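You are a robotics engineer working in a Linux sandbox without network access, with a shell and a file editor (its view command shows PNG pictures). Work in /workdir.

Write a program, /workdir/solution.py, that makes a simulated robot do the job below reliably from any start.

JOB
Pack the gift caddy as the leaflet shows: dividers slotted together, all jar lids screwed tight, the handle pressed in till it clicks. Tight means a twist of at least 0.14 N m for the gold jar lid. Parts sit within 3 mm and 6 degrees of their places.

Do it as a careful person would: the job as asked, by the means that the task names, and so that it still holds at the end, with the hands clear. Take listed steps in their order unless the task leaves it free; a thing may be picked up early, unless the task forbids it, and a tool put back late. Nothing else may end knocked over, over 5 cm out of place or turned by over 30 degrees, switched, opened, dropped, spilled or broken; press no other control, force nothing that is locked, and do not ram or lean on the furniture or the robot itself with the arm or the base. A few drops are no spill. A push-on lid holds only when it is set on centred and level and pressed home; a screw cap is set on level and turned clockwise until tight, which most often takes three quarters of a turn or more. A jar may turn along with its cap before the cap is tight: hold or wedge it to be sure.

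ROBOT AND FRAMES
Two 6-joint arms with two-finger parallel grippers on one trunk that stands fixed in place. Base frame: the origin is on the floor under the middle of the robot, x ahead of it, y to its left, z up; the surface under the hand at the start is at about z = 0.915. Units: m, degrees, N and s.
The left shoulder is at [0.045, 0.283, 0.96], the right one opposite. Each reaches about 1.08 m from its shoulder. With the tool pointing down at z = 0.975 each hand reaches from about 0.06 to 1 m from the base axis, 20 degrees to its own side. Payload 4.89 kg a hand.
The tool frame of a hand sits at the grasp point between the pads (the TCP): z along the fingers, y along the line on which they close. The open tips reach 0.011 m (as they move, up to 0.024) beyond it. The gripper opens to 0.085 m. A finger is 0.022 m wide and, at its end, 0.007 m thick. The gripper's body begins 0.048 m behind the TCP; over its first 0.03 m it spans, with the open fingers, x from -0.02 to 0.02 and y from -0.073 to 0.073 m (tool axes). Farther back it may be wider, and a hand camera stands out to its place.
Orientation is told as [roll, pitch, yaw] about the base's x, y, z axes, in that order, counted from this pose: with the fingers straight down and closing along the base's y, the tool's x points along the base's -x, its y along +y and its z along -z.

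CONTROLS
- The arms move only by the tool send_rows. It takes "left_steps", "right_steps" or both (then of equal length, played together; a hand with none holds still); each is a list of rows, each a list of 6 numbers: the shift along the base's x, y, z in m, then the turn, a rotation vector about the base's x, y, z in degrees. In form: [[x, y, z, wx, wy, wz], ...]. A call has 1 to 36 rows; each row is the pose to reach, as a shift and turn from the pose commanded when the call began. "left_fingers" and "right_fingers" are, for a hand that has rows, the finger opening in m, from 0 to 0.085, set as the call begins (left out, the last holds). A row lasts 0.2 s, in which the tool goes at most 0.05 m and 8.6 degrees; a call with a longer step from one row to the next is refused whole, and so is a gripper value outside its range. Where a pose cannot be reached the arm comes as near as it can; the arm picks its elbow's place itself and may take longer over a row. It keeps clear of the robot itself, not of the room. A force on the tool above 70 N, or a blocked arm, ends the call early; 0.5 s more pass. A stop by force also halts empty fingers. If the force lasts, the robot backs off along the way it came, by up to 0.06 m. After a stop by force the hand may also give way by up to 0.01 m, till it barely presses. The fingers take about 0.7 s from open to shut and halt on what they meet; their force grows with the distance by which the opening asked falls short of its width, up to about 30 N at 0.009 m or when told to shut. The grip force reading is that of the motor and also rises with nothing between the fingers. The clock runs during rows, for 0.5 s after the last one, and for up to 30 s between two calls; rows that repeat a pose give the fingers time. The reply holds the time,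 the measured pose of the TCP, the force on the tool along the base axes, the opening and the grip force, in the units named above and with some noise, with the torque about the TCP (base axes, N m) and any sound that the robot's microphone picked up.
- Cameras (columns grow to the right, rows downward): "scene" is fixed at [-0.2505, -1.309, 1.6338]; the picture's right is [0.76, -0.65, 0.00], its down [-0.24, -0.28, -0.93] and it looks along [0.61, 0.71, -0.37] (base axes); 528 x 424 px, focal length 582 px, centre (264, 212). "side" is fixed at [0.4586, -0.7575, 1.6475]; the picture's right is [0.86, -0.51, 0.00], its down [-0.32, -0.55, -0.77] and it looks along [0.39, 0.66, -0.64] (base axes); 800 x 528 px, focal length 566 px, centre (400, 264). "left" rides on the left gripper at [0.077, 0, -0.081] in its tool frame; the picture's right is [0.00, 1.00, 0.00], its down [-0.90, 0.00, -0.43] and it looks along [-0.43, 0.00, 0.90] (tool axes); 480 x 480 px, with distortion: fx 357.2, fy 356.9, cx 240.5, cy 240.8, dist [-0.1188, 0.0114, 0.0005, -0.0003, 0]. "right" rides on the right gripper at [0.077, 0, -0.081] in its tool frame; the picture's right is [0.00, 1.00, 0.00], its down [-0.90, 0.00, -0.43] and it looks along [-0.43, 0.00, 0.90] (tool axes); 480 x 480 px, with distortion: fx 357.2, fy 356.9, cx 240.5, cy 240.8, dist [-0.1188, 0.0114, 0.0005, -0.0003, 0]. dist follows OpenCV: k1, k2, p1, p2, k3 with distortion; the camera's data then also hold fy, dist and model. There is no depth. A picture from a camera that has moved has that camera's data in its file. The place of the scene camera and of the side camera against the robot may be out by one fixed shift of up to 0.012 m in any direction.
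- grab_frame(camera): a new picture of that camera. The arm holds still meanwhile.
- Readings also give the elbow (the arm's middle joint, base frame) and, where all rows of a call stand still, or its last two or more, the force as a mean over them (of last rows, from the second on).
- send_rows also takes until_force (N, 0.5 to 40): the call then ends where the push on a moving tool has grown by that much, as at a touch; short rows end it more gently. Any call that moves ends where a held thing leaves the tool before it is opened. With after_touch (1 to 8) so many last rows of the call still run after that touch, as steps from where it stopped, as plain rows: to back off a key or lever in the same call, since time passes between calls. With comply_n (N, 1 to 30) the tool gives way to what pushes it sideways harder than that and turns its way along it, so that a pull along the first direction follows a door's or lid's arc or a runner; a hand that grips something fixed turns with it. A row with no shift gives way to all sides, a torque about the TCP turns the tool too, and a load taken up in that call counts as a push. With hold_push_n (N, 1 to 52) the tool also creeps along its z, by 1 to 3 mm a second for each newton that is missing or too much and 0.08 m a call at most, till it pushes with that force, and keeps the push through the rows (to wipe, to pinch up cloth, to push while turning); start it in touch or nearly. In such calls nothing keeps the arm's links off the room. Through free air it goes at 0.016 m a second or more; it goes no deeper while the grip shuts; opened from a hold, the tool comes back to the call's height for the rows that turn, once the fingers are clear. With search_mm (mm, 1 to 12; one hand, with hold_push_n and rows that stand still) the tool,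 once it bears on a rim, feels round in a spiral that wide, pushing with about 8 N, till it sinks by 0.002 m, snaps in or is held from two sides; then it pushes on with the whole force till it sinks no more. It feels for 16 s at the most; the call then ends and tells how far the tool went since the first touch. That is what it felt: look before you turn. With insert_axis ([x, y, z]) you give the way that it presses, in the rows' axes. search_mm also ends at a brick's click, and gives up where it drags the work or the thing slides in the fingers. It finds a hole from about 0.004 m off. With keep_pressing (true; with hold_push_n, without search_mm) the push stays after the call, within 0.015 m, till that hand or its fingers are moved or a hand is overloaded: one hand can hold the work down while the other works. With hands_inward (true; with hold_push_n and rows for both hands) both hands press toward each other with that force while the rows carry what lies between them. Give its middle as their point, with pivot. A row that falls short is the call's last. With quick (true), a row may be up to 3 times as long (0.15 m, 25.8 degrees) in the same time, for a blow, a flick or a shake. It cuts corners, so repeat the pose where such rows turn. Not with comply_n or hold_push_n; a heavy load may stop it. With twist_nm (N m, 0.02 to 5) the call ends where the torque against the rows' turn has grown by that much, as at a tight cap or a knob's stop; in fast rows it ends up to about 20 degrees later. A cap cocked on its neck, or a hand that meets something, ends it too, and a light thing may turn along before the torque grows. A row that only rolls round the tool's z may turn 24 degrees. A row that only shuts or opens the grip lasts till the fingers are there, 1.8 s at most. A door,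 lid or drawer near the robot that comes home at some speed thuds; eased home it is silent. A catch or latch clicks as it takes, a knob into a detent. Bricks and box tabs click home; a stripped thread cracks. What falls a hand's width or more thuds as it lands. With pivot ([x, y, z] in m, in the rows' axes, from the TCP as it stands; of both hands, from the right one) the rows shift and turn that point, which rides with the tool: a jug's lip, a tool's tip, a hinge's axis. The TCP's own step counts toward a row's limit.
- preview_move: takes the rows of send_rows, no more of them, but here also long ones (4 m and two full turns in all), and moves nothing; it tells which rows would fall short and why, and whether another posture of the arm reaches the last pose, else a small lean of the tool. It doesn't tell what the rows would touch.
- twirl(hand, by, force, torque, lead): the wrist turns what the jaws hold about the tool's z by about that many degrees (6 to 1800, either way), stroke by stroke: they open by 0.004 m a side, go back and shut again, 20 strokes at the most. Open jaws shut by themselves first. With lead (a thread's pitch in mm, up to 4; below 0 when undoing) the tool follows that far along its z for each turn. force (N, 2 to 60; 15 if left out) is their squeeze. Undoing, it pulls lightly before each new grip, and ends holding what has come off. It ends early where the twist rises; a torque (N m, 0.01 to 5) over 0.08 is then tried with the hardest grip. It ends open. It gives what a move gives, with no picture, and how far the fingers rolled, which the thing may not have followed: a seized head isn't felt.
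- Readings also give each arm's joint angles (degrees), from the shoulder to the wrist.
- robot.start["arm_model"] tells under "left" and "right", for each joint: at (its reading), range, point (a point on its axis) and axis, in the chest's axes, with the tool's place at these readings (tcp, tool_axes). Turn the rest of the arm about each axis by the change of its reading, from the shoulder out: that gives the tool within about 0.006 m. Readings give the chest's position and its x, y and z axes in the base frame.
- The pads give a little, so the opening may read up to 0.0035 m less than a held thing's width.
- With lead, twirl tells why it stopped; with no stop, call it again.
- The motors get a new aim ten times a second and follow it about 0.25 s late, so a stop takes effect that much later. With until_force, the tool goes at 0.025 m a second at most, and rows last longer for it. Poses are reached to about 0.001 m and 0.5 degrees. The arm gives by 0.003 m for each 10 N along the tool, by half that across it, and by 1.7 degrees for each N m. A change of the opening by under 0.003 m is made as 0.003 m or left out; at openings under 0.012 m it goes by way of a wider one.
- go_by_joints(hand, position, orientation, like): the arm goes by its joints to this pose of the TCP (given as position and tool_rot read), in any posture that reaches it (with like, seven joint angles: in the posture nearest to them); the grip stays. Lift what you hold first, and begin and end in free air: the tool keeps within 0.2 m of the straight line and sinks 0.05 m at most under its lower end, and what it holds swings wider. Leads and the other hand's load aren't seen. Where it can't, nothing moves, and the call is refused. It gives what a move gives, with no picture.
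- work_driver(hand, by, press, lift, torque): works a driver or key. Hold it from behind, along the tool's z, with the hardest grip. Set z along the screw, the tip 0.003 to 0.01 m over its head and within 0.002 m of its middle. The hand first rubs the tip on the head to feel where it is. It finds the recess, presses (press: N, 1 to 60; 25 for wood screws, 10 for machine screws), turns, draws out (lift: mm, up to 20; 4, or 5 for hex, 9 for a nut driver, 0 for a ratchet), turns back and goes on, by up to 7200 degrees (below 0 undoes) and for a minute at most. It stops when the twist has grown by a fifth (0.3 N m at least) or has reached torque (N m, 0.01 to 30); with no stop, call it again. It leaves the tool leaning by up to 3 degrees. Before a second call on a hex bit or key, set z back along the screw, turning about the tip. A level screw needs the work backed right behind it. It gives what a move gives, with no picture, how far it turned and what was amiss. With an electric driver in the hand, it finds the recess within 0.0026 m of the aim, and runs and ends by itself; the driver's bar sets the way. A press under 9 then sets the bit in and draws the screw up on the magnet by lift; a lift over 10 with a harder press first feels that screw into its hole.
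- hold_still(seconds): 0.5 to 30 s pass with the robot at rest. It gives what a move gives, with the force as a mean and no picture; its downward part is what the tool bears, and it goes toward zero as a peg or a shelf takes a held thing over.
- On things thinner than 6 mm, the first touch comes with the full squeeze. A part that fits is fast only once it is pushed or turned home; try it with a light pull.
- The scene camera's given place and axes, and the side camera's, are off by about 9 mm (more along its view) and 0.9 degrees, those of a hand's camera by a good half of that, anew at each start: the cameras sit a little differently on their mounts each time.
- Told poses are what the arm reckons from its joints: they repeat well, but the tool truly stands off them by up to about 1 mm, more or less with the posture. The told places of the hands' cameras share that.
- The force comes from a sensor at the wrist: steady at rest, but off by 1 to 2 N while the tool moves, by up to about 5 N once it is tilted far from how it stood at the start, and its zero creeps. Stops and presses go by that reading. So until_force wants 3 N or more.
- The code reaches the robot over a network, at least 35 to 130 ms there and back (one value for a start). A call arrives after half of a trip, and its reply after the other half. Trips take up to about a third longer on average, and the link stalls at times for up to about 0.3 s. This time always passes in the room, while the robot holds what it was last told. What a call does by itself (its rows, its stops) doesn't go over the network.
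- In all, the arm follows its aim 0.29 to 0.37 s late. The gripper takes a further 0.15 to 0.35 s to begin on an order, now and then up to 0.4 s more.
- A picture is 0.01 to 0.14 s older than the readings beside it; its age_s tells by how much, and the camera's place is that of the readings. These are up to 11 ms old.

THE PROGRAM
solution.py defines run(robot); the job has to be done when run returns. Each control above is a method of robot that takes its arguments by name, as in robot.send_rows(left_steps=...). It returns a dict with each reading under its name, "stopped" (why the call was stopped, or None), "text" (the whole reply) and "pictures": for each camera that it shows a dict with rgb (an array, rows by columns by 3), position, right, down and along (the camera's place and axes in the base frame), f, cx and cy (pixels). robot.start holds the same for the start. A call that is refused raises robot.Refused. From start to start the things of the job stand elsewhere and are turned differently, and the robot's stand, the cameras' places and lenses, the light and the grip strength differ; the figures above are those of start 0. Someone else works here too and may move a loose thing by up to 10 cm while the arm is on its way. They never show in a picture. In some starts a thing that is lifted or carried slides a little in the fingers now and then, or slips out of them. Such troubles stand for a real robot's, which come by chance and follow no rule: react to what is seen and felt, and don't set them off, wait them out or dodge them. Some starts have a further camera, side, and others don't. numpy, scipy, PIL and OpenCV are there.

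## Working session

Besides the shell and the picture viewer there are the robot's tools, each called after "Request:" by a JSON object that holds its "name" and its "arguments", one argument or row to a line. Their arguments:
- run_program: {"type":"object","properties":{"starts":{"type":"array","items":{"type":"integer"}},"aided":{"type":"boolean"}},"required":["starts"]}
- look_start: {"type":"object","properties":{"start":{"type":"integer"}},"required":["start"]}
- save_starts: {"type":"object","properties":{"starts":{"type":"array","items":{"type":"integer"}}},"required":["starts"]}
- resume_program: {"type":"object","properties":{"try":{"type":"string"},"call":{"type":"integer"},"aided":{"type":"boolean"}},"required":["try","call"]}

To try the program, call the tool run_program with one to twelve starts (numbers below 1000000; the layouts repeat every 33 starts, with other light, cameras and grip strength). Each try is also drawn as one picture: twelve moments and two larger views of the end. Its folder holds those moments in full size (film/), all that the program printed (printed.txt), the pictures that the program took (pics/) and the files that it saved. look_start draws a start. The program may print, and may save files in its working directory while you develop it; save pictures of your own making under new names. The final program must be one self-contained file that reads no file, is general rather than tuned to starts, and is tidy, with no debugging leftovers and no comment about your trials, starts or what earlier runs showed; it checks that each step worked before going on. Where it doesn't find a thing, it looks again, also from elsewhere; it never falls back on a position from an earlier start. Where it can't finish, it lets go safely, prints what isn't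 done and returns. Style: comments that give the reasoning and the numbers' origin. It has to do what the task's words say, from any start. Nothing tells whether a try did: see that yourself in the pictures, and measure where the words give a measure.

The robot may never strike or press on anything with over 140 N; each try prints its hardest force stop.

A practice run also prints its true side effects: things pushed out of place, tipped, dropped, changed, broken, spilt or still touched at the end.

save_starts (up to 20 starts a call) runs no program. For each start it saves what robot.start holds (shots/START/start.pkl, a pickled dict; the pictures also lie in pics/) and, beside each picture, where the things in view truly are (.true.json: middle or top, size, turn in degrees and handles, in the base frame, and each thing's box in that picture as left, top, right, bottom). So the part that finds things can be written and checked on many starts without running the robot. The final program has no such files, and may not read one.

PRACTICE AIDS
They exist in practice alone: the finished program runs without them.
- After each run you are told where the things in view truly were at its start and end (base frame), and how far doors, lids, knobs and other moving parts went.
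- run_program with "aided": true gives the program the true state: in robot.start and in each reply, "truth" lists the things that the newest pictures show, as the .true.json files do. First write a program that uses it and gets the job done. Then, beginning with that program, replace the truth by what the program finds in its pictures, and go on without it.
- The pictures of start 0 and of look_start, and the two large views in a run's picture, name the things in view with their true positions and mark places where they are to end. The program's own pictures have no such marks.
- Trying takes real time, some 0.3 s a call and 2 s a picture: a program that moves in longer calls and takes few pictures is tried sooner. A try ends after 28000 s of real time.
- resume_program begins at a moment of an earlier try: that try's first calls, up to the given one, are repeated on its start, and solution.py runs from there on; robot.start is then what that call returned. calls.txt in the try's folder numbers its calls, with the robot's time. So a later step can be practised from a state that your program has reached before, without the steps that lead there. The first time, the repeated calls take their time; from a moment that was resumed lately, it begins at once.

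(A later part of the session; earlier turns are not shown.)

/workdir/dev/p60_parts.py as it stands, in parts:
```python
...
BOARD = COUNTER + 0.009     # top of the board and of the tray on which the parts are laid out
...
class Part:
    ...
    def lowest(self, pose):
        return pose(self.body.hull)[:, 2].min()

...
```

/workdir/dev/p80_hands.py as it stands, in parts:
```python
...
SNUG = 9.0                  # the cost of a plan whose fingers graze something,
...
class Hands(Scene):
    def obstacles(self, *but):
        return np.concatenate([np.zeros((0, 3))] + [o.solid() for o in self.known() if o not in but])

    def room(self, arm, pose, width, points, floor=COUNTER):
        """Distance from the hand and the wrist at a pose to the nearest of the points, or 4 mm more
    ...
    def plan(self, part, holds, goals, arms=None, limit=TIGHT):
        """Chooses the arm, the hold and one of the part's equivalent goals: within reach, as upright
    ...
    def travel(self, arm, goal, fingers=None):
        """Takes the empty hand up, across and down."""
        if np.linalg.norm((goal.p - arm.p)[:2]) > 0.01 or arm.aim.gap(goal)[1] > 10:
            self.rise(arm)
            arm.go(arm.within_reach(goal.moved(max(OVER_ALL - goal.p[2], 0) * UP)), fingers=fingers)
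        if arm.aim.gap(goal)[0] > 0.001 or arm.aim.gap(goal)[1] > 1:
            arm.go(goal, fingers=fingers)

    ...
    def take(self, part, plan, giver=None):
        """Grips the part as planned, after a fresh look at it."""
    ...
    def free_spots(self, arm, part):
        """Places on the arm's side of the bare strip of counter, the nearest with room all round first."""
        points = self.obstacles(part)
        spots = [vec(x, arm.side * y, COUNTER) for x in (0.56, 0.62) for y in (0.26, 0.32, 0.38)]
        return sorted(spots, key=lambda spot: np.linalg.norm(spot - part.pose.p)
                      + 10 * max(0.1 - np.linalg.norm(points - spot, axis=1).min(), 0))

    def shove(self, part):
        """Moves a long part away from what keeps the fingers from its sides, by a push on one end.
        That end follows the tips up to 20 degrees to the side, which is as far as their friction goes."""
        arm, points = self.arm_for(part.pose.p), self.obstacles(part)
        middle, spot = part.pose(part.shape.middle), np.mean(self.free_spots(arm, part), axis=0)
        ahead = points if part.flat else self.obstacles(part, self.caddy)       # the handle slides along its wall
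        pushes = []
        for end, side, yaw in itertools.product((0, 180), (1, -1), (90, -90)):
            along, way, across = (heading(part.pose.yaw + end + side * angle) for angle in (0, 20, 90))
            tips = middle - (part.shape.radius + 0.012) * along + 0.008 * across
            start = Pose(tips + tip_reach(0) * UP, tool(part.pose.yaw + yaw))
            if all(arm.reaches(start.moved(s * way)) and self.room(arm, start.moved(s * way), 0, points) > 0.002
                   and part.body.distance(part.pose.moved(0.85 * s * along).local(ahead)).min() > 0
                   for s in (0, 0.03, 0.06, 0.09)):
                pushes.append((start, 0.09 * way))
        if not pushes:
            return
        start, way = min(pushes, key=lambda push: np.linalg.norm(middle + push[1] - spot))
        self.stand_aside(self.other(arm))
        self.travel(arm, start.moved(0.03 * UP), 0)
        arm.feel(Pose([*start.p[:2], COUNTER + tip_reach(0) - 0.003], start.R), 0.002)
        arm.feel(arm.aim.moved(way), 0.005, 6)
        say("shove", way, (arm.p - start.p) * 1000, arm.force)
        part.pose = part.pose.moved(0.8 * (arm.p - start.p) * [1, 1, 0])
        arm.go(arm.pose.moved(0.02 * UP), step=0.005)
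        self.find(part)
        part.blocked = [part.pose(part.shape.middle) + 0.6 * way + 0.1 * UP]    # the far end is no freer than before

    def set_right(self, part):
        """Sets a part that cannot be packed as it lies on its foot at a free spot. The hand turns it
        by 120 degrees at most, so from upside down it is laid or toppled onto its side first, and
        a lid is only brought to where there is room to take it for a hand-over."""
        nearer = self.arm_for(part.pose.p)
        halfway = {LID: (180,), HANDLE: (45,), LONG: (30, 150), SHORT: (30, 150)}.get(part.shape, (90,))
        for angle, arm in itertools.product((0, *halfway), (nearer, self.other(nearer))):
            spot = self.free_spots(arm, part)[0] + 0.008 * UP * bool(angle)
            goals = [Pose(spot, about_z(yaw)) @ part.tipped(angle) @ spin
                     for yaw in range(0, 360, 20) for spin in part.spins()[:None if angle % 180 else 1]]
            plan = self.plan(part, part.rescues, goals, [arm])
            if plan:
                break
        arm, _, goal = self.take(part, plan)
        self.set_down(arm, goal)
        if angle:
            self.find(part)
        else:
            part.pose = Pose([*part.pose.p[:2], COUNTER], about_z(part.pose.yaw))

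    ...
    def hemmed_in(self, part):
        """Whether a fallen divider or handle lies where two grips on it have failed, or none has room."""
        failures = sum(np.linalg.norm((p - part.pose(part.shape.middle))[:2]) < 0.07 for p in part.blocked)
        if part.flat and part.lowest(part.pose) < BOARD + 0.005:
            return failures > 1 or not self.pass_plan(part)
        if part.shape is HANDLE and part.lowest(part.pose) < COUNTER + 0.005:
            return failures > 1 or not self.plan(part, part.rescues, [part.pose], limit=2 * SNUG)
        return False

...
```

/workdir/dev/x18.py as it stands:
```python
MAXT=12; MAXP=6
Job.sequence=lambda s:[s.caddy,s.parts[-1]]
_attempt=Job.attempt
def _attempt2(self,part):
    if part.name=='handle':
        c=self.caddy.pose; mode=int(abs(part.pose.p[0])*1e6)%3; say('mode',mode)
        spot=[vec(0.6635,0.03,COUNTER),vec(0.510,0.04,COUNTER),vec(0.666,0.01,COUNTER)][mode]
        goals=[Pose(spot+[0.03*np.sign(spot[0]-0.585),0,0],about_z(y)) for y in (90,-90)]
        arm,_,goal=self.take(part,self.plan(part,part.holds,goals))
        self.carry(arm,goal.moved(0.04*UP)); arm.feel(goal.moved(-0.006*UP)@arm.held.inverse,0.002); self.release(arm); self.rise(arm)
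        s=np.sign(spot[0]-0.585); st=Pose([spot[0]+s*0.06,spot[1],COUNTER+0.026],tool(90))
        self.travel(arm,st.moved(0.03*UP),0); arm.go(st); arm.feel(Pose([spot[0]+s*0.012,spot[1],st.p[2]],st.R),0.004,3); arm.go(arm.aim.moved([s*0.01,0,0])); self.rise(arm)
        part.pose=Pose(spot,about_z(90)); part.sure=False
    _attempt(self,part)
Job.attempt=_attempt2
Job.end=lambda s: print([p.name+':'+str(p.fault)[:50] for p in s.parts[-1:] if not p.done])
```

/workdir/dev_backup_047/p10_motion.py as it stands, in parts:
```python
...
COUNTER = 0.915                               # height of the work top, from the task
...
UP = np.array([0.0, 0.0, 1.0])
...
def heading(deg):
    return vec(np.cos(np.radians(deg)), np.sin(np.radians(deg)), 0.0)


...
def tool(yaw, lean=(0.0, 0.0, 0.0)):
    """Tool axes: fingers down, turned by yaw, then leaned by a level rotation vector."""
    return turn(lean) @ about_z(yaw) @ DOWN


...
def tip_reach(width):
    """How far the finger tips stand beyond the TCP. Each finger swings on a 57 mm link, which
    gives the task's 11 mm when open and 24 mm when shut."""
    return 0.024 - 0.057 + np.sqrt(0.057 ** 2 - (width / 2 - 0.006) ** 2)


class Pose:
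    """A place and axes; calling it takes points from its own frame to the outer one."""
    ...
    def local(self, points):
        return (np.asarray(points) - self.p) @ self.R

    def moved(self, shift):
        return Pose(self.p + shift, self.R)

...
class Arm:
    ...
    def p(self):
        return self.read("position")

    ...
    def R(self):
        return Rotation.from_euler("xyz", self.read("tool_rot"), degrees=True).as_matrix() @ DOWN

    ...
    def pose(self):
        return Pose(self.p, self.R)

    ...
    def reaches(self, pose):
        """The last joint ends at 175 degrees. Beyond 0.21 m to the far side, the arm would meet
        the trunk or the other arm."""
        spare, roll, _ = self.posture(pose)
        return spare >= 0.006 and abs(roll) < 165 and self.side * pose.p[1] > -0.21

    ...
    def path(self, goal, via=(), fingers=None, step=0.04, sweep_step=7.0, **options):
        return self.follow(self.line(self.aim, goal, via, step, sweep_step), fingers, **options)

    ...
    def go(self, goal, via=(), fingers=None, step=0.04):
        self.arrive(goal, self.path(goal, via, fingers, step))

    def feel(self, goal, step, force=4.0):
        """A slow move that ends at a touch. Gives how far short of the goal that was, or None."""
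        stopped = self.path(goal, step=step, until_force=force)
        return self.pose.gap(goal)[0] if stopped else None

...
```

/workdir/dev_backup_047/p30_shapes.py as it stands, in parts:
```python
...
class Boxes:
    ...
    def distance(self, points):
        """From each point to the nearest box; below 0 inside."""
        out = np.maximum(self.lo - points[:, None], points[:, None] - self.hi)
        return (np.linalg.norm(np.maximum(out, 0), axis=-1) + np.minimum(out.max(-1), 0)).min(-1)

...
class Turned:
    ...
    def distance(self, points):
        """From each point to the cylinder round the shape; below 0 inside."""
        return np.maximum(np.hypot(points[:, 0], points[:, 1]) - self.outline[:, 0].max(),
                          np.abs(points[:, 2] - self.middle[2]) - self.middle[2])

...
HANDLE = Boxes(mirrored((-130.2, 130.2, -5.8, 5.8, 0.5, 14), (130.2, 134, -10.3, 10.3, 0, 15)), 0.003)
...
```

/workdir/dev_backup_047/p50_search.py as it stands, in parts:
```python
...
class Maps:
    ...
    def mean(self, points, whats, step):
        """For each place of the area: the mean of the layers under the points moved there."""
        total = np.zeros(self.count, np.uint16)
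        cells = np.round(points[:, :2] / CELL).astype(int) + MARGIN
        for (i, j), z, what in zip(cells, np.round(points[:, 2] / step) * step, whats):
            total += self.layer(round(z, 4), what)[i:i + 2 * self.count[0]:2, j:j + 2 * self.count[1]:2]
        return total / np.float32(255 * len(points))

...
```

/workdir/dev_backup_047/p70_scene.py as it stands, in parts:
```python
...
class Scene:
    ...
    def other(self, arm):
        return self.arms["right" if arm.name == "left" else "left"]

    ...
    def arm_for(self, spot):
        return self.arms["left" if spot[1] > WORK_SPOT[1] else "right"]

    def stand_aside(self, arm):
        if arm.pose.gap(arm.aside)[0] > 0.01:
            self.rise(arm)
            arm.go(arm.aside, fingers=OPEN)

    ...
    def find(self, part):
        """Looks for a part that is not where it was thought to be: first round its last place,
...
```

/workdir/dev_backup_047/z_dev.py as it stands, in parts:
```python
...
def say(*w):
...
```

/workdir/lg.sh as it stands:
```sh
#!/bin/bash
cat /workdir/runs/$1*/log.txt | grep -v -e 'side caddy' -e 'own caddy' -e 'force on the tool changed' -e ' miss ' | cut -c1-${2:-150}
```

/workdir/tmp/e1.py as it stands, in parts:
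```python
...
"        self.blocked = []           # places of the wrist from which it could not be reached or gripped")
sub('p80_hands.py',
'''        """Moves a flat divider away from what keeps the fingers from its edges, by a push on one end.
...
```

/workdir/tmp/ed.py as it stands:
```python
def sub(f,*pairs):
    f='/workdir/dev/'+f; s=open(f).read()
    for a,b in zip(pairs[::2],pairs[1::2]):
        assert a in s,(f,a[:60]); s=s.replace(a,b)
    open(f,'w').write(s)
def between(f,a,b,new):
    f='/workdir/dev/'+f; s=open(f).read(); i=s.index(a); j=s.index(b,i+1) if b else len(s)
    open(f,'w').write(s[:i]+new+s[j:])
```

```bash
cd /workdir; grep -A22 -E '^#(89|9[0-7]) ' runs/048_start1022/replies.txt | grep -e '^#' -e _position -e _tool_rot -e _wrist -e stop -e heard | cut -c1-150; cat tmp/vm.py | head -20; python tmp/vm.py 048_start1022 0.8 3 87 89 100
```

```text
#89 grab_frame {'camera': 'left'}
#90 send_rows {'left_steps': 8, 'left_fingers': 0.0}
left_position: [0.5008, 0.1897, 1.0899]
left_tool_rot: [0.1, -0.3, -0.4]
left_wrist_force: [0.1, 0.1, -0.2]
right_position: [0.4604, -0.4199, 1.2003]
right_tool_rot: [0.1, -0.3, 0.0]
right_wrist_force: [0.3, 0.4, -0.5]
#91 send_rows {'left_steps': 5, 'left_fingers': 0.0}
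left_position: [0.5009, 0.189, 0.9809]
left_tool_rot: [0.1, -0.1, -0.4]
left_wrist_force: [0.4, -0.2, -0.1]
right_position: [0.4603, -0.4199, 1.2003]
right_tool_rot: [0.1, -0.3, 0.0]
right_wrist_force: [0.0, 0.3, -0.3]
#92 send_rows {'left_steps': 30, 'until_force': 4.0}
left_position: [0.5004, 0.1896, 0.9391]
left_tool_rot: [0.1, -0.1, -0.4]
left_wrist_force: [0.2, 0.1, 0.1]
right_position: [0.4603, -0.4199, 1.2003]
right_tool_rot: [0.1, -0.3, 0.0]
right_wrist_force: [0.0, 0.1, -0.2]
stopped in row 27 (left hand): the force on the tool changed by as much as was asked; the commanded pose now lies on the row's line, as far along as t
#93 send_rows {'left_steps': 24, 'until_force': 6}
left_position: [0.4694, 0.1059, 0.9393]
left_tool_rot: [-0.1, 0.3, -0.4]
left_wrist_force: [0.2, 0.1, -0.1]
right_position: [0.4603, -0.4199, 1.2003]
right_tool_rot: [0.1, -0.3, 0.0]
right_wrist_force: [0.2, 0.3, -0.3]
#94 send_rows {'left_steps': 7}
left_position: [0.4693, 0.1059, 0.9589]
left_tool_rot: [-0.1, 0.3, -0.4]
left_wrist_force: [0.0, 0.2, -0.3]
right_position: [0.4603, -0.4199, 1.2003]
right_tool_rot: [0.1, -0.3, 0.0]
right_wrist_force: [0.0, 0.3, -0.6]
#95 send_rows {'left_steps': 6}
left_position: [0.4696, 0.1057, 1.0898]
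left_tool_rot: [-0.1, 0.3, -0.4]
left_wrist_force: [0.2, 0.1, -0.2]
right_position: [0.4604, -0.4199, 1.2003]
right_tool_rot: [0.1, -0.3, 0.0]
right_wrist_force: [0.0, 0.4, -0.6]
#96 send_rows {'left_steps': 12, 'left_fingers': 0.085}
left_position: [0.4603, 0.4201, 1.1997]
left_tool_rot: [-0.1, 0.1, 0.0]
left_wrist_force: [-0.1, 0.1, 0.1]
right_position: [0.4604, -0.4198, 1.2003]
right_tool_rot: [0.1, -0.3, 0.0]
right_wrist_force: [-0.1, 0.2, -0.3]
#97 send_rows {'right_steps': 14, 'right_fingers': 0.085}
left_position: [0.4603, 0.4202, 1.1997]
left_tool_rot: [-0.1, 0.1, 0.0]
left_wrist_force: [0.1, 0.0, 0.0]
right_position: [0.3729, -0.0298, 1.1875]
right_tool_rot: [0.0, -6.8, 3.0]
right_wrist_force: [-0.1, -0.1, -0.3]
#98 grab_frame {'camera': 'right'}
# vm.py run scale cols n...
import sys,pickle,cv2,numpy as np,glob
run=glob.glob(f'/workdir/runs/{sys.argv[1]}*')[0]; sc=float(sys.argv[2]); cols=int(sys.argv[3]); ims=[]
for n in sys.argv[4:]:
    d=pickle.load(open(f'{run}/v{int(n):04d}.pkl','rb'))
    im=cv2.resize(np.ascontiguousarray(d['shot']['rgb'][::-1,::-1,::-1]),None,fx=sc,fy=sc,interpolation=cv2.INTER_CUBIC); cv2.putText(im,n,(5,15),0,.5,(0,255,255),1); ims.append(im)
while len(ims)%cols: ims.append(ims[0]*0)
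cv2.imwrite('/workdir/tmp/a.png',np.vstack([np.hstack(ims[i:i+cols]) for i in range(0,len(ims),cols)]))
```

View /workdir/tmp/a.png

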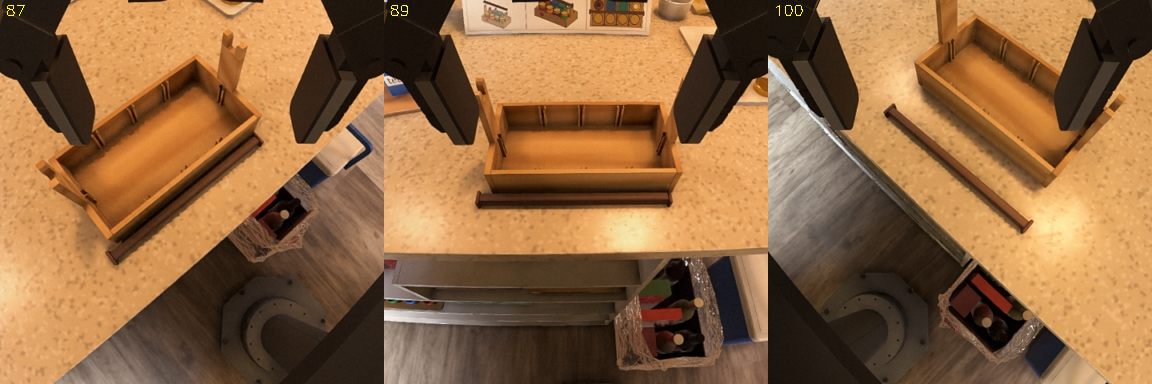

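```bash
cd /workdir; cat > tmp/e2.py <<'EOF'
import sys; sys.path.insert(0,'/workdir/tmp')
from ed import *
between('p80_hands.py','    def shove(self, part):','    def set_right(self, part):','''    def shove(self, part):
        """Moves a long part away from what keeps the fingers from its sides, by a push on one end.
        A divider's end follows the tips up to 20 degrees to the side, as far as their friction goes.
        The handle's does not; it is slid along the caddy till its middle is 4 cm past the corner."""
        arm, points = self.arm_for(part.pose.p), self.obstacles(part)
        veer, length, ahead = (20, 0.09, points) if part.flat else (0, 0.18, self.obstacles(part, self.caddy))
        middle, spot = part.pose(part.shape.middle), np.mean(self.free_spots(arm, part), axis=0)
        pushes = []
        for end, side, yaw in itertools.product((0, 180), (1, -1), (90, -90)):
            along, way, across = (heading(part.pose.yaw + end + side * angle) for angle in (0, veer, 90))
            tips = middle - (part.shape.radius + 0.012) * along + 0.008 * across
            start = Pose(tips + tip_reach(0) * UP, tool(part.pose.yaw + yaw))
            if all(arm.reaches(start.moved(s * way)) and self.room(arm, start.moved(s * way), 0, points) > 0.002
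                   and part.body.distance(part.pose.moved(0.85 * s * along).local(ahead)).min() > 0
                   for s in np.arange(0, length + 0.01, 0.03)):
                pushes.append((start, length * way))
        if not pushes:
            return
        start, way = min(pushes, key=lambda push: np.linalg.norm(middle + push[1] - spot))
        self.stand_aside(self.other(arm))
        self.travel(arm, start.moved(0.03 * UP), 0)
        arm.feel(Pose([*start.p[:2], COUNTER + tip_reach(0) - 0.003], start.R), 0.002)
        arm.feel(arm.aim.moved(way), 0.005, 6)
        say("shove", way, (arm.p - start.p) * 1000, arm.force)
        part.pose = part.pose.moved(0.8 * (arm.p - start.p) * [1, 1, 0])
        arm.go(arm.pose.moved(0.02 * UP), step=0.005)
        self.find(part)
        # A divider's far end is no freer than before.
        part.blocked = [part.pose(part.shape.middle) + 0.6 * way + 0.1 * UP] if part.flat else []

''')
sub('p80_hands.py',
"        failures = sum(np.linalg.norm((p - part.pose(part.shape.middle))[:2]) < 0.07 for p in part.blocked)\n",
"        middle = part.pose(part.shape.middle)\n        failures = sum(np.linalg.norm((p - middle)[:2]) < part.shape.radius + 0.01 for p in part.blocked)\n",
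"if part.shape is HANDLE and part.lowest(part.pose) < COUNTER + 0.005:","if part.shape is HANDLE and middle[2] < BOARD + 0.006:",
"self.plan(part, part.rescues, [part.pose], limit=2 * SNUG)","self.plan(part, part.rescues, [part.pose], limit=SNUG)")
EOF
python tmp/e2.py; sed -n '/def hemmed_in/,/def pick_up/p' dev/p80_hands.py; for r in runs/047* runs/040*; do grep -h -E '^#[0-9]+ +(hover)? ?handle r' $r/log.txt | head -2; done | head -40
```

```text
    def hemmed_in(self, part):
        """Whether a fallen divider or handle lies where two grips on it have failed, or none has room."""
        middle = part.pose(part.shape.middle)
        failures = sum(np.linalg.norm((p - middle)[:2]) < part.shape.radius + 0.01 for p in part.blocked)
        if part.flat and part.lowest(part.pose) < BOARD + 0.005:
            return failures > 1 or not self.pass_plan(part)
        if part.shape is HANDLE and middle[2] < BOARD + 0.006:
            return failures > 1 or not self.plan(part, part.rescues, [part.pose], limit=SNUG)
        return False

    def pick_up(self, part, goals):
#46  handle r=0.71 [ 0.9656 -0.2777  0.924 ] 87.7 t0.0 
#1091 hover handle r=0.49 [ 0.966  -0.2787  0.9241] 87.6 t0.0 
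#46  handle r=0.69 [ 0.9714 -0.3086  0.924 ] 87.1 t0.0 
#1158 hover handle r=0.42 [ 0.9709 -0.3089  0.9241] 87.3 t0.1 
#46  handle r=0.67 [ 0.9897 -0.2806  0.924 ] 91.8 t0.0 
#1312 hover handle r=0.39 [ 0.99   -0.28    0.9241] 91.8 t0.0 
#46  handle r=0.71 [ 0.9801 -0.2839  0.924 ] 89.0 t0.0 
#1174 hover handle r=0.42 [ 0.9787 -0.2836  0.924 ] 89.0 t0.0 
#46  handle r=0.81 [ 0.9913 -0.2661  0.924 ] 99.8 t0.0 
#1317 hover handle r=0.02 [ 0.9956 -0.2632  0.924 ] 103.9 t0.1 
#46  handle r=0.78 [ 0.9842 -0.3386  0.924 ] 88.4 t0.0 
#1317 hover handle r=0.43 [ 0.984  -0.3412  0.9241] 88.4 t0.0 
#46  handle r=0.77 [ 0.9805 -0.3165  0.924 ] 92.8 t0.0 
#622 hover handle r=0.36 [ 0.9803 -0.3144  0.924 ] 92.7 t0.1 
#46  handle r=0.74 [ 0.9934 -0.3832  0.924 ] 94.3 t0.0 
#624 hover handle r=0.61 [ 0.9931 -0.3829  0.924 ] 94.3 t0.0 
#46  handle r=0.77 [ 0.9667 -0.3582  0.924 ] 93.5 t0.0 
#622 hover handle r=0.65 [ 0.967  -0.3567  0.924 ] 93.5 t0.0 
#46  handle r=0.77 [ 0.9925 -0.2975  0.924 ] 95.0 t0.0 
#619 hover handle r=0.56 [ 0.9929 -0.2975  0.9238] 95.0 t0.1 
#46  handle r=0.77 [ 0.9739 -0.3269  0.924 ] 89.9 t0.0 
#615 hover handle r=0.40 [ 0.9745 -0.3249  0.924 ] 90.0 t0.1 
#46  handle r=0.82 [ 0.9767 -0.2079  0.924 ] 86.6 t0.0 
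#661 hover handle r=0.67 [ 0.9751 -0.2086  0.924 ] 86.6 t0.0 
#46  handle r=0.77 [ 0.9748 -0.3168  0.924 ] 83.6 t0.0 
#567 hover handle r=0.40 [ 0.9749 -0.3156  0.924 ] 83.6 t0.0 
#46  handle r=0.66 [ 0.9854 -0.2249  0.924 ] 86.1 t0.0 
#676 hover handle r=0.45 [ 0.9838 -0.2247  0.924 ] 86.3 t0.0 
#46  handle r=0.69 [ 0.9667 -0.3741  0.924 ] 96.6 t0.0 
#666 hover handle r=0.43 [ 0.9669 -0.3725  0.924 ] 96.6 t0.0 
#46  handle r=0.79 [ 0.9711 -0.2645  0.924 ] 86.8 t0.0 
#641 hover handle r=0.52 [ 0.9709 -0.2653  0.9241] 86.8 t0.0 
#46  handle r=0.59 [ 0.987  -0.3141  0.924 ] 93.7 t0.0 
#748 hover handle r=0.32 [ 0.987  -0.3139  0.924 ] 93.7 t0.0 
#46  handle r=0.72 [ 0.9931 -0.3422  0.924 ] 97.0 t0.0 
#628 hover handle r=0.58 [ 0.9928 -0.3426  0.924 ] 97.1 t0.0 
```

```bash
cd /workdir; python - <<'EOF'
import sys; sys.path.insert(0,'/workdir/tmp')
from ed import *
sub('p80_hands.py',"if part.shape is HANDLE and middle[2] < BOARD + 0.006:","if part.shape is HANDLE and part.handled and middle[2] < BOARD + 0.006:      # on the bare counter")
sub('x18.py',"        arm,_,goal=self.take(","        self.stand_aside(self.arms['left'])\n        arm,_,goal=self.take(")
EOF
./build.sh 99 "" dev/x18.py
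```

```text
(no output)
```

Request:
{"name": "run_program", "arguments": {
  "starts": [1020,1021,1023],
  "aided": true
}}

```text
start 1020: the program ran to its end; ended at 607 s after 255 calls; force stops 0; side effects: none; picture: runs/049_start1020/film.png
truly, at the start (base frame, m): pine gift caddy middle [0.726, 0.079, 0.983], turned 22.0 degrees; long card divider middle [0.903, 0.476, 0.945], turned -98.0 degrees; short card divider middle [0.853, 0.554, 0.945], turned -98.0 degrees; short card divider middle [0.798, 0.562, 0.945], turned -98.0 degrees; short card divider middle [0.744, 0.569, 0.945], turned -98.0 degrees; strawberry jam jar middle [0.839, -0.357, 0.957], turned -87.0 degrees; apricot jam jar middle [0.832, -0.217, 0.957], turned -87.0 degrees; blueberry jam jar middle [0.843, -0.427, 0.957], turned -87.0 degrees; mint jelly jar middle [0.836, -0.287, 0.957], turned -87.0 degrees; maple syrup bottle middle [0.91, -0.248, 0.97], turned -87.0 degrees; blue tea tin middle [0.761, 0.42, 0.962], turned -98.0 degrees; teal cocoa tin middle [0.837, 0.41, 0.962], turned -98.0 degrees; honey bottle middle [0.917, -0.388, 0.97], turned -87.0 degrees; gold jar lid middle [0.761, -0.221, 0.93], turned -87.0 degrees; gold jar lid middle [0.764, -0.291, 0.93], turned -87.0 degrees; gold jar lid middle [0.767, -0.361, 0.93], turned -87.0 degrees
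truly, at the end (base frame, m): pine gift caddy middle [0.592, 0.032, 0.983], turned 90.0 degrees; long card divider middle [0.903, 0.476, 0.945], turned -98.0 degrees; short card divider middle [0.853, 0.554, 0.945], turned -98.0 degrees; short card divider middle [0.798, 0.562, 0.945], turned -98.0 degrees; short card divider middle [0.744, 0.569, 0.945], turned -98.0 degrees; strawberry jam jar middle [0.839, -0.357, 0.957], turned -87.0 degrees; apricot jam jar middle [0.832, -0.217, 0.957], turned -87.0 degrees; blueberry jam jar middle [0.843, -0.427, 0.957], turned -87.0 degrees; mint jelly jar middle [0.836, -0.287, 0.957], turned -87.0 degrees; maple syrup bottle middle [0.91, -0.248, 0.97], turned -87.0 degrees; blue tea tin middle [0.761, 0.42, 0.962], turned -98.0 degrees; teal cocoa tin middle [0.837, 0.41, 0.962], turned -98.0 degrees; honey bottle middle [0.917, -0.388, 0.97], turned -87.0 degrees; gold jar lid middle [0.761, -0.221, 0.93], turned -87.0 degrees; gold jar lid middle [0.764, -0.291, 0.93], turned -87.0 degrees; gold jar lid middle [0.767, -0.361, 0.93], turned -87.0 degrees
[]

start 1021: the program ran to its end; ended at 506 s after 210 calls; force stops 0; side effects: none; picture: runs/049_start1021/film.png
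truly, at the start (base frame, m): pine gift caddy middle [0.731, -0.025, 0.983], turned -10.0 degrees; long card divider middle [0.88, 0.367, 0.945], turned -85.0 degrees; short card divider middle [0.814, 0.432, 0.945], turned -85.0 degrees; short card divider middle [0.759, 0.427, 0.945], turned -85.0 degrees; short card divider middle [0.704, 0.422, 0.945], turned -85.0 degrees; strawberry jam jar middle [0.853, -0.429, 0.957], turned -86.0 degrees; apricot jam jar middle [0.842, -0.29, 0.957], turned -86.0 degrees; blueberry jam jar middle [0.905, -0.588, 0.938], turned 4.0 degrees; mint jelly jar middle [0.848, -0.36, 0.957], turned -86.0 degrees; maple syrup bottle middle [0.921, -0.319, 0.97], turned -86.0 degrees; blue tea tin middle [0.755, 0.281, 0.962], turned -85.0 degrees; teal cocoa tin middle [0.831, 0.288, 0.962], turned -85.0 degrees; honey bottle middle [0.931, -0.459, 0.97], turned -86.0 degrees; gold jar lid middle [0.77, -0.295, 0.93], turned -86.0 degrees; gold jar lid middle [0.776, -0.365, 0.93], turned -86.0 degrees; gold jar lid middle [0.781, -0.435, 0.93], turned -86.0 degrees
truly, at the end (base frame, m): pine gift caddy middle [0.587, 0.029, 0.983], turned 90.0 degrees; long card divider middle [0.88, 0.367, 0.945], turned -85.0 degrees; short card divider middle [0.814, 0.432, 0.945], turned -85.0 degrees; short card divider middle [0.759, 0.427, 0.945], turned -85.0 degrees; short card divider middle [0.704, 0.422, 0.945], turned -85.0 degrees; strawberry jam jar middle [0.853, -0.429, 0.957], turned -86.0 degrees; apricot jam jar middle [0.842, -0.29, 0.957], turned -86.0 degrees; blueberry jam jar middle [0.905, -0.588, 0.938], turned 4.0 degrees; mint jelly jar middle [0.848, -0.36, 0.957], turned -86.0 degrees; maple syrup bottle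 middle [0.921, -0.319, 0.97], turned -86.0 degrees; blue tea tin middle [0.755, 0.281, 0.962], turned -85.0 degrees; teal cocoa tin middle [0.831, 0.288, 0.962], turned -85.0 degrees; honey bottle middle [0.931, -0.459, 0.97], turned -86.0 degrees; gold jar lid middle [0.77, -0.295, 0.93], turned -86.0 degrees; gold jar lid middle [0.776, -0.365, 0.93], turned -86.0 degrees; gold jar lid middle [0.781, -0.435, 0.93], turned -86.0 degrees
['handle:None']

start 1023: the program ran to its end; ended at 572 s after 230 calls; force stops 0; side effects: none; picture: runs/049_start1023/film.png
truly, at the start (base frame, m): pine gift caddy middle [0.733, 0.084, 0.983], turned -172.0 degrees; long card divider middle [0.884, 0.473, 0.945], turned -81.0 degrees; short card divider middle [0.814, 0.533, 0.945], turned -81.0 degrees; short card divider middle [0.76, 0.524, 0.945], turned -81.0 degrees; short card divider middle [0.705, 0.515, 0.945], turned -81.0 degrees; strawberry jam jar middle [0.853, -0.345, 0.957], turned -85.0 degrees; apricot jam jar middle [0.841, -0.206, 0.957], turned -85.0 degrees; blueberry jam jar middle [0.85, -0.443, 0.957], turned 177.0 degrees; mint jelly jar middle [0.847, -0.276, 0.957], turned -85.0 degrees; maple syrup bottle middle [0.92, -0.234, 0.97], turned -85.0 degrees; blue tea tin middle [0.766, 0.378, 0.962], turned -81.0 degrees; teal cocoa tin middle [0.841, 0.39, 0.962], turned -81.0 degrees; honey bottle middle [0.917, -0.4, 0.97], turned 97.0 degrees; gold jar lid middle [0.769, -0.212, 0.93], turned -85.0 degrees; gold jar lid middle [0.775, -0.282, 0.93], turned -85.0 degrees; gold jar lid middle [0.781, -0.352, 0.93], turned -85.0 degrees
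truly, at the end (base frame, m): pine gift caddy middle [0.577, 0.031, 0.983], turned 90.0 degrees; long card divider middle [0.884, 0.473, 0.945], turned -81.0 degrees; short card divider middle [0.814, 0.533, 0.945], turned -81.0 degrees; short card divider middle [0.76, 0.524, 0.945], turned -81.0 degrees; short card divider middle [0.705, 0.515, 0.945], turned -81.0 degrees; strawberry jam jar middle [0.853, -0.345, 0.957], turned -85.0 degrees; apricot jam jar middle [0.841, -0.206, 0.957], turned -85.0 degrees; blueberry jam jar middle [0.85, -0.443, 0.957], turned 177.0 degrees; mint jelly jar middle [0.847, -0.276, 0.957], turned -85.0 degrees; maple syrup bottle middle [0.92, -0.234, 0.97], turned -85.0 degrees; blue tea tin middle [0.766, 0.378, 0.962], turned -81.0 degrees; teal cocoa tin middle [0.841, 0.39, 0.962], turned -81.0 degrees; honey bottle middle [0.917, -0.4, 0.97], turned 97.0 degrees; gold jar lid middle [0.769, -0.212, 0.93], turned -85.0 degrees; gold jar lid middle [0.775, -0.282, 0.93], turned -85.0 degrees; gold jar lid middle [0.781, -0.352, 0.93], turned -85.0 degrees
[]
```

```bash
cd /workdir; for s in 1020 1021 1023; do echo == $s; ./lg.sh "049*$s" 130 | sed -n '/mode/,$p' | grep -v -e rivals -e ' caddy r' -e held -e down | tail -n +5| head -40; done
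```

```text
== 1020
#89  handle r=0.36 [0.5118 0.0426 0.915 ] 89.8 t0.0 
#89 plan handle 9.8500 left [-90.  -0.  -0.   0.] [-90.  -0.   0.   0.] 0
#92 poor handle r=0.26 [0.512  0.0437 0.915 ] 89.8 t0.0 
#95 hover handle r=0.26 [0.512  0.0437 0.915 ] 89.8 t0.0 
#97 TROUBLE Trouble('the way to the handle is blocked') t 234.8000
#110  handle r=0.30 [0.4987 0.0452 0.9253] 89.8 t90.0 
#135  handle r=0.37 [0.5235 0.0407 0.9253] -90.1 t90.0 
#135 plan handle 16.7100 left [-90.  -8.   0.   0.] [ 23. -39. -24.   0.] 45
#138 poor handle r=0.12 [0.516  0.0411 0.9251] -90.0 t90.0 
#141 hover handle r=0.23 [0.5214 0.0432 0.9254] -90.1 t90.0 
#143 TROUBLE Trouble('the way to the handle is blocked') t 322.6000
#157  handle r=0.31 [0.499  0.0432 0.9253] 90.0 t90.0 
#182  handle r=0.23 [0.5012 0.0368 0.9343] 89.7 t90.0 
#182 TROUBLE Trouble('the handle is not to be found') t 391.6000
#195  handle r=0.28 [0.5023 0.045  0.9284] -90.2 t109.1 
#200 shove [0.0007 0.18   0.    ] [  0.6294 179.6457  -0.6717] [ 0.2 -0.1 -0.8]
#208  handle r=0.36 [0.505  0.2197 0.9296] 89.1 t110.5 
#208 plan handle 7.5700 left [-91.   0.  20.  -0.] [-40.  34. -29.   0.] 45
#211 hover handle r=0.40 [0.5082 0.2223 0.9305] 89.5 t114.4 
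#215 grip handle 0.0133 t 506.4000
#228  handle r=0.72 [0.5694 0.2683 0.915 ] 140.8 t0.0 
#228 plan handle 0.3900 left [-39.   0.   0.  -0.] [-90.  -0.   0.   0.] 0
#231 hover handle r=0.74 [0.5695 0.2688 0.915 ] 140.7 t0.0 
#235 grip handle 0.0119 t 560.7000
#245 first [0.4562 0.1341 1.4295] [-0.6 -0.7 10.1] [ 0.01 -0.02  0.  ]
#250 top [ 0.371  -0.4698  4.0816] [-1.1  0.   0.2]
#251   SOUND heard: snap
#251 pressed 20 [ 0.471  -0.6698  2.6816] [-2.7  1.9 20.2] True
#255 packed handle r=0.66 [0.592  0.0326 1.0325] 89.6 t0.0 
#255 seat error [0.1803 0.4896 0.    ] 0.2289
#255 ==== step 3 t 607.0000 cpu 147
== 1021
#89  handle r=0.66 [0.6622 0.0116 0.915 ] -89.9 t0.0 
#89 plan handle 15.3500 right [90.  0. -5.  0.] [90. -0. -5.  0.] 0
#92 hover handle r=0.46 [0.6615 0.0107 0.9154] -90.1 t0.0 
#94 TROUBLE Trouble('the way to the handle is blocked') t 223.7000
#107  handle r=0.65 [0.6566 0.0115 0.9202] 90.2 t23.6 
#107 plan handle 29.0400 right [90.  1. -1.  0.] [ 20. -23.  -9.   0.] 0
#110 hover handle r=0.68 [0.6568 0.011  0.9196] 90.2 t22.9 
#112 TROUBLE Trouble('the way to the handle is blocked') t 267.3000
#127  handle r=0.62 [0.6621 0.0117 0.915 ] 90.1 t0.0 
#127 plan handle 30.9300 right [ 90.   0. -20.   0.] [ 90.  -0. -20.   0.] 0
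#130 hover handle r=0.49 [0.6616 0.0112 0.915 ] 90.1 t0.0 
#133 TROUBLE Trouble('the way to the handle is blocked') t 319.4000
#146  handle r=0.70 [0.6638 0.0116 0.915 ] 89.3 t0.0 
#146 plan handle 34.8700 right [89. -0.  0.  0.] [90.  0. -0.  0.] 0
#149 hover handle r=0.65 [0.6633 0.0117 0.915 ] 89.3 t0.0 
#151 TROUBLE Trouble('the way to the handle is blocked') t 361.4000
#166  handle r=0.70 [0.6637 0.0116 0.915 ] 89.3 t0.0 
#166 plan handle 22.3800 right [89.  0.  5. -0.] [-0.  5. -0.  0.] 0
#169 hover handle r=0.78 [0.6638 0.0114 0.915 ] 89.3 t0.0 
#171 TROUBLE Trouble('the way to the handle is blocked') t 411.0000
#184  handle r=0.69 [0.6638 0.0116 0.915 ] 89.3 t0.0 
#184 plan handle 31.5100 right [ 89.  -0. -15.   0.] [ -0. -15.  -0.   0.] 0
#187 hover handle r=0.78 [0.6633 0.0113 0.915 ] 89.3 t0.0 
#189 TROUBLE Trouble('the way to the handle is blocked') t 453.8000
#204  handle r=0.69 [0.6639 0.0116 0.915 ] 89.3 t0.0 
#204 plan handle 34.3100 right [89.  0.  5. -0.] [-0.  5. -0.  0.] 0
#207 hover handle r=0.75 [0.6639 0.0115 0.915 ] 89.3 t0.0 
SKIP ('TROUBLE', "Trouble('the way to the handle is blocked')", 't', 503.9)
#210 ==== step 3 t 505.6000 cpu 128
== 1023
#88  handle r=0.77 [0.6629 0.0307 0.914 ] -89.5 t9.7 
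#88 plan handle 15.1800 left [-89.  -0. -10.   0.] [-90.  -0.  -0.   0.] 0
#92 hover handle r=0.86 [0.6621 0.0299 0.9138] -89.5 t6.4 
#94 TROUBLE Trouble('the way to the handle is blocked') t 230.8000
#107  handle r=0.79 [0.6574 0.029  0.9145] 90.3 t15.6 
#107 plan handle 29.6200 right [90. -0. -4.  0.] [ 20. -19.  -7.   0.] 0
#111 hover handle r=0.58 [0.6559 0.0303 0.9154] 90.5 t21.7 
#113 TROUBLE Trouble('the way to the handle is blocked') t 277.8000
#126  handle r=0.72 [0.6569 0.0304 0.9148] 90.6 t18.2 
#126 plan handle 32.1300 left [-89.  -0.  38.   0.] [-90.  -0.  20.   0.] 0
#130 hover handle r=0.68 [0.6561 0.0304 0.9145] 90.6 t18.2 
#133 TROUBLE Trouble('the way to the handle is blocked') t 331.4000
#146  handle none
#171  handle r=0.49 [0.6644 0.0268 0.9343] -89.4 t90.0 
#171 plan handle 34.3700 right [91. -0. -0.  0.] [-20.  42. -15.   0.] 45
#174 hover handle r=0.28 [0.6658 0.0297 0.9341] -89.0 t90.0 
#176 TROUBLE Trouble('the way to the handle is blocked') t 416.8000
#189  handle r=0.62 [0.6653 0.0303 0.9202] 90.6 t62.2 
#196 shove [-0.0019  0.18    0.    ] [ -1.4159 179.9853  -8.1292] [ 0.3  0.1 -0.3]
#204  handle r=0.71 [0.6586 0.2106 0.915 ] 90.8 t0.0 
#204 plan handle 0.9200 left [-89.  -0.   0.   0.] [-90.   0.  -0.   0.] 0
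#207 hover handle r=0.73 [0.6589 0.2106 0.915 ] 90.9 t0.0 
#211 grip handle 0.0120 t 528.4000
#220 first [-0.3698 -0.1433  1.7783] [-0.2  0.5 11.4] [ 0.1   0.18 -0.01]
#225 top [0.2329 0.0812 3.7008] [0.3 0.  0.5]
#226   SOUND heard: snap
#226 pressed 20 [ 0.2329 -0.2188  2.4008] [-0.6  1.8 20.9] True
#230 packed handle r=0.80 [0.5775 0.0297 1.0329] 90.4 t0.0 
#230 seat error [-0.167   0.2144  0.    ] 0.1934
#230 ==== step 3 t 572.1000 cpu 121
```

```bash
cd /workdir; python - <<'EOF'
import sys; sys.path.insert(0,'/workdir/tmp')
from ed import *
sub('p80_hands.py',
'''        The handle's does not; it is slid along the caddy till its middle is 4 cm past the corner."""
''','''        The handle's does not; it is slid along the caddy till its middle is 4 cm past the corner, with
        the hand leaned away so that the fingers' links clear the wall."""
''',
"        veer, length, ahead = (20, 0.09, points) if part.flat else (0, 0.18, self.obstacles(part, self.caddy))\n",
"        veer, lean, length = (20, 0, 0.09) if part.flat else (0, 15, 0.18)\n        ahead = points if part.flat else self.obstacles(part, self.caddy)\n",
"            start = Pose(tips + tip_reach(0) * UP, tool(part.pose.yaw + yaw))\n",
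"            R = tool(part.pose.yaw + yaw, lean * np.cross(UP, across))\n            start = Pose(tips - tip_reach(0) * R[:, 2], R)\n")
sub('x18.py',"mode=int(abs(part.pose.p[0])*1e6)%3","mode=2*(int(abs(part.pose.p[0])*1e6)%2)")
EOF
./build.sh 99 "" dev/x18.py
```

```text
(no output)
```

Request:
{"name": "run_program", "arguments": {
  "starts": [1021,1024],
  "aided": true
}}

```text
start 1021: the program ran to its end; ended at 417 s after 172 calls; force stops 0; side effects: none; picture: runs/050_start1021/film.png
truly, at the start (base frame, m): pine gift caddy middle [0.731, -0.025, 0.983], turned -10.0 degrees; long card divider middle [0.88, 0.367, 0.945], turned -85.0 degrees; short card divider middle [0.814, 0.432, 0.945], turned -85.0 degrees; short card divider middle [0.759, 0.427, 0.945], turned -85.0 degrees; short card divider middle [0.704, 0.422, 0.945], turned -85.0 degrees; strawberry jam jar middle [0.853, -0.429, 0.957], turned -86.0 degrees; apricot jam jar middle [0.842, -0.29, 0.957], turned -86.0 degrees; blueberry jam jar middle [0.905, -0.588, 0.938], turned 4.0 degrees; mint jelly jar middle [0.848, -0.36, 0.957], turned -86.0 degrees; maple syrup bottle middle [0.921, -0.319, 0.97], turned -86.0 degrees; blue tea tin middle [0.755, 0.281, 0.962], turned -85.0 degrees; teal cocoa tin middle [0.831, 0.288, 0.962], turned -85.0 degrees; honey bottle middle [0.931, -0.459, 0.97], turned -86.0 degrees; gold jar lid middle [0.77, -0.295, 0.93], turned -86.0 degrees; gold jar lid middle [0.776, -0.365, 0.93], turned -86.0 degrees; gold jar lid middle [0.781, -0.435, 0.93], turned -86.0 degrees
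truly, at the end (base frame, m): pine gift caddy middle [0.581, 0.03, 0.983], turned 90.0 degrees; long card divider middle [0.88, 0.367, 0.945], turned -85.0 degrees; short card divider middle [0.814, 0.432, 0.945], turned -85.0 degrees; short card divider middle [0.759, 0.427, 0.945], turned -85.0 degrees; short card divider middle [0.704, 0.422, 0.945], turned -85.0 degrees; strawberry jam jar middle [0.853, -0.429, 0.957], turned -86.0 degrees; apricot jam jar middle [0.842, -0.29, 0.957], turned -86.0 degrees; blueberry jam jar middle [0.905, -0.588, 0.938], turned 4.0 degrees; mint jelly jar middle [0.848, -0.36, 0.957], turned -86.0 degrees; maple syrup bottle middle [0.921, -0.319, 0.97], turned -86.0 degrees; blue tea tin middle [0.755, 0.281, 0.962], turned -85.0 degrees; teal cocoa tin middle [0.831, 0.288, 0.962], turned -85.0 degrees; honey bottle middle [0.931, -0.459, 0.97], turned -86.0 degrees; gold jar lid middle [0.77, -0.295, 0.93], turned -86.0 degrees; gold jar lid middle [0.776, -0.365, 0.93], turned -86.0 degrees; gold jar lid middle [0.781, -0.435, 0.93], turned -86.0 degrees
[]

start 1024: the program ran to its end; ended at 495 s after 211 calls; force stops 0; side effects: none; picture: runs/050_start1024/film.png
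truly, at the start (base frame, m): pine gift caddy middle [0.718, 0.072, 0.983], turned -166.0 degrees; long card divider middle [0.863, 0.456, 0.945], turned -102.0 degrees; short card divider middle [0.819, 0.537, 0.945], turned -102.0 degrees; short card divider middle [0.765, 0.549, 0.945], turned -102.0 degrees; short card divider middle [0.711, 0.56, 0.945], turned -102.0 degrees; strawberry jam jar middle [0.832, -0.36, 0.957], turned -90.0 degrees; apricot jam jar middle [0.832, -0.22, 0.957], turned -90.0 degrees; blueberry jam jar middle [0.83, -0.447, 0.957], turned -27.0 degrees; mint jelly jar middle [0.832, -0.29, 0.957], turned -90.0 degrees; maple syrup bottle middle [0.908, -0.255, 0.97], turned -90.0 degrees; blue tea tin middle [0.718, 0.411, 0.962], turned -102.0 degrees; teal cocoa tin middle [0.792, 0.395, 0.962], turned -102.0 degrees; honey bottle middle [0.915, -0.429, 0.97], turned -117.0 degrees; gold jar lid middle [0.76, -0.22, 0.93], turned -90.0 degrees; gold jar lid middle [0.76, -0.29, 0.93], turned -90.0 degrees; gold jar lid middle [0.76, -0.36, 0.93], turned -90.0 degrees
truly, at the end (base frame, m): pine gift caddy middle [0.578, 0.032, 0.983], turned 90.0 degrees; long card divider middle [0.863, 0.456, 0.945], turned -102.0 degrees; short card divider middle [0.819, 0.537, 0.945], turned -102.0 degrees; short card divider middle [0.765, 0.549, 0.945], turned -102.0 degrees; short card divider middle [0.711, 0.56, 0.945], turned -102.0 degrees; strawberry jam jar middle [0.832, -0.36, 0.957], turned -90.0 degrees; apricot jam jar middle [0.832, -0.22, 0.957], turned -90.0 degrees; blueberry jam jar middle [0.83, -0.447, 0.957], turned -27.0 degrees; mint jelly jar middle [0.832, -0.29, 0.957], turned -90.0 degrees; maple syrup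 bottle middle [0.908, -0.255, 0.97], turned -90.0 degrees; blue tea tin middle [0.718, 0.411, 0.962], turned -102.0 degrees; teal cocoa tin middle [0.792, 0.395, 0.962], turned -102.0 degrees; honey bottle middle [0.915, -0.429, 0.97], turned -117.0 degrees; gold jar lid middle [0.76, -0.22, 0.93], turned -90.0 degrees; gold jar lid middle [0.76, -0.29, 0.93], turned -90.0 degrees; gold jar lid middle [0.76, -0.36, 0.93], turned -90.0 degrees
['handle:None']
```

```bash
cd /workdir; for s in 1021 1024; do echo == $s; ./lg.sh "050*$s" 130 | sed -n '/mode/,$p' | grep -v -e rivals -e held -e down | tail -n +5| head -44; done
```

```text
== 1021
#90  handle r=0.66 [ 0.6568 -0.0348  0.9172] 91.1 t23.8 
#90 plan handle 4.0000 right [91. -0.  4.  0.] [91. -0.  4.  0.] 24
#90 plan handle 20.2300 right [91.  0. -1.  0.] [ 90.  -0. -25.   0.] 0
#93 hover handle r=0.71 [ 0.6565 -0.0346  0.9171] 91.2 t23.7 
#95 TROUBLE Trouble('the way to the handle is blocked') t 215.6000
#103  caddy r=0.61 [0.5817 0.0302 0.9151] 90.3 t0.0 err [ 0.7  0.2 -0.6] 0.3 tilt 0
#110  handle r=0.64 [ 0.6617 -0.0347  0.915 ] 91.3 t0.0 
#110 plan handle 1.4300 right [91.  0.  0. -0.] [91.  0.  0. -0.] 0
#110 plan handle 31.9700 right [-89.   0. -20.   0.] [90. -0. 20.  0.] 0
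#114 hover handle r=0.96 [ 0.6615 -0.0347  0.915 ] 91.1 t0.0 
#116 TROUBLE Trouble('the way to the handle is blocked') t 267.7000
#124  caddy r=0.64 [0.5819 0.0303 0.9151] 90.2 t0.0 err [ 0.9  0.3 -0.6] 0.2 tilt 0
#131  handle r=0.64 [ 0.6618 -0.0347  0.915 ] -88.7 t0.0 
#136 shove [ 0.004 -0.18   0.   ] [   3.8835 -179.1737   -4.7733] [0.5 0.4 0.6]
#145  handle r=0.68 [ 0.6602 -0.2131  0.915 ] 88.9 t0.0 
#145 plan handle 0.8900 right [89.  0.  0. -0.] [90. -0. -0.  0.] 0
#148 hover handle r=0.71 [ 0.66   -0.2136  0.915 ] 88.9 t0.0 
#152 grip handle 0.0120 t 374.0000
#162 first [-0.0861  0.131   1.9308] [-0.1  0.1  8.6] [-0.08  0.1   0.01]
#167 top [ 0.4064 -0.637   3.9155] [0.3 0.1 1.2]
#168   SOUND heard: snap
#168 pressed 20 [-0.1936 -0.737   2.5155] [-2.2 -1.6 20.6] True
#172 packed handle r=0.71 [0.5811 0.0308 1.0326] 90.2 t0.0 
#172 seat error [-0.3174 -0.3167  0.    ] 0.1228
#172 ==== step 3 t 417.3000 cpu 74
== 1024
#88  handle r=0.65 [0.6604 0.0116 0.915 ] 90.2 t0.0 
#88 plan handle 15.6500 right [90.  0.  0. -0.] [90.  0.  0. -0.] 0
#91 hover handle r=0.54 [0.6606 0.0146 0.9148] 90.2 t0.1 
#93 TROUBLE Trouble('the way to the handle is blocked') t 211.7000
#101  caddy r=0.72 [0.5828 0.0316 0.9151] 89.7 t0.0 err [ 0.8 -0.4 -0.6] -0.3 tilt 0
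#108  handle r=0.64 [0.6605 0.0116 0.915 ] 90.2 t0.0 
#108 plan handle 26.2600 right [ 90.   0. -15.   0.] [ 90.  -0. -15.   0.] 0
#111 hover handle r=0.47 [0.6499 0.0104 0.9147] 90.1 t0.0 
#114 TROUBLE Trouble('the way to the handle is blocked') t 260.9000
#122  caddy r=0.67 [0.583  0.0316 0.9151] 89.7 t0.0 err [ 1.  -0.4 -0.6] -0.3 tilt 0
#129  handle r=0.66 [0.6604 0.0118 0.915 ] 90.2 t0.0 
#129 plan handle 19.8200 right [ 90.   0. -10.   0.] [ -0. -10.  -0.   0.] 0
#132 hover handle r=0.51 [0.6603 0.0108 0.915 ] 90.2 t0.0 
#134 TROUBLE Trouble('the way to the handle is blocked') t 310.2000
#142  caddy r=0.67 [0.5827 0.0317 0.9151] 89.7 t0.0 err [ 0.7 -0.3 -0.6] -0.3 tilt 0
#149  handle r=0.65 [0.6603 0.0116 0.915 ] -89.8 t0.0 
#149 plan handle 30.6000 right [90.  0. -0.  0.] [-0.  0. -0.  0.] 0
#152 hover handle r=0.58 [0.6606 0.0112 0.9151] -89.8 t0.1 
#154 TROUBLE Trouble('the way to the handle is blocked') t 359.4000
#162  caddy r=0.67 [0.583  0.0316 0.9151] 89.7 t0.0 err [ 1.  -0.4 -0.6] -0.3 tilt 0
#169  handle r=0.66 [0.6567 0.0116 0.9143] 90.1 t19.8 
#169 plan handle 34.5000 right [90. -0. 40.  0.] [-0. 20. -0.  0.] 0
#172 hover handle r=0.30 [0.6535 0.0116 0.9141] 90.8 t19.9 
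#175 TROUBLE Trouble('the way to the handle is blocked') t 411.2000
#183  caddy r=0.72 [0.5811 0.0319 0.9151] 89.1 t0.0 err [ 1.1 -0.1 -0.6] 0.1 tilt 0
#190  handle r=0.63 [0.6576 0.0115 0.9135] 90.2 t16.6 
#190 plan handle 31.5400 left [-90.  -0.  42.   0.] [ -0. -25.   0.   0.] 0
#194 hover handle r=0.45 [0.6541 0.0098 0.9133] 89.4 t17.3 
#197 TROUBLE Trouble('the way to the handle is blocked') t 470.6000
#204  caddy r=0.73 [0.5784 0.0316 0.9151] 89.9 t0.0 err [ 0.4 -0.4 -0.6] -0.1 tilt 0
#211  handle r=0.66 [0.6566 0.0114 0.9148] -89.8 t18.9 
SKIP ('TROUBLE', "Trouble('there is no room to take the handle')", 't', 495.4)
#211 ==== step 3 t 495.4000 cpu 107
```

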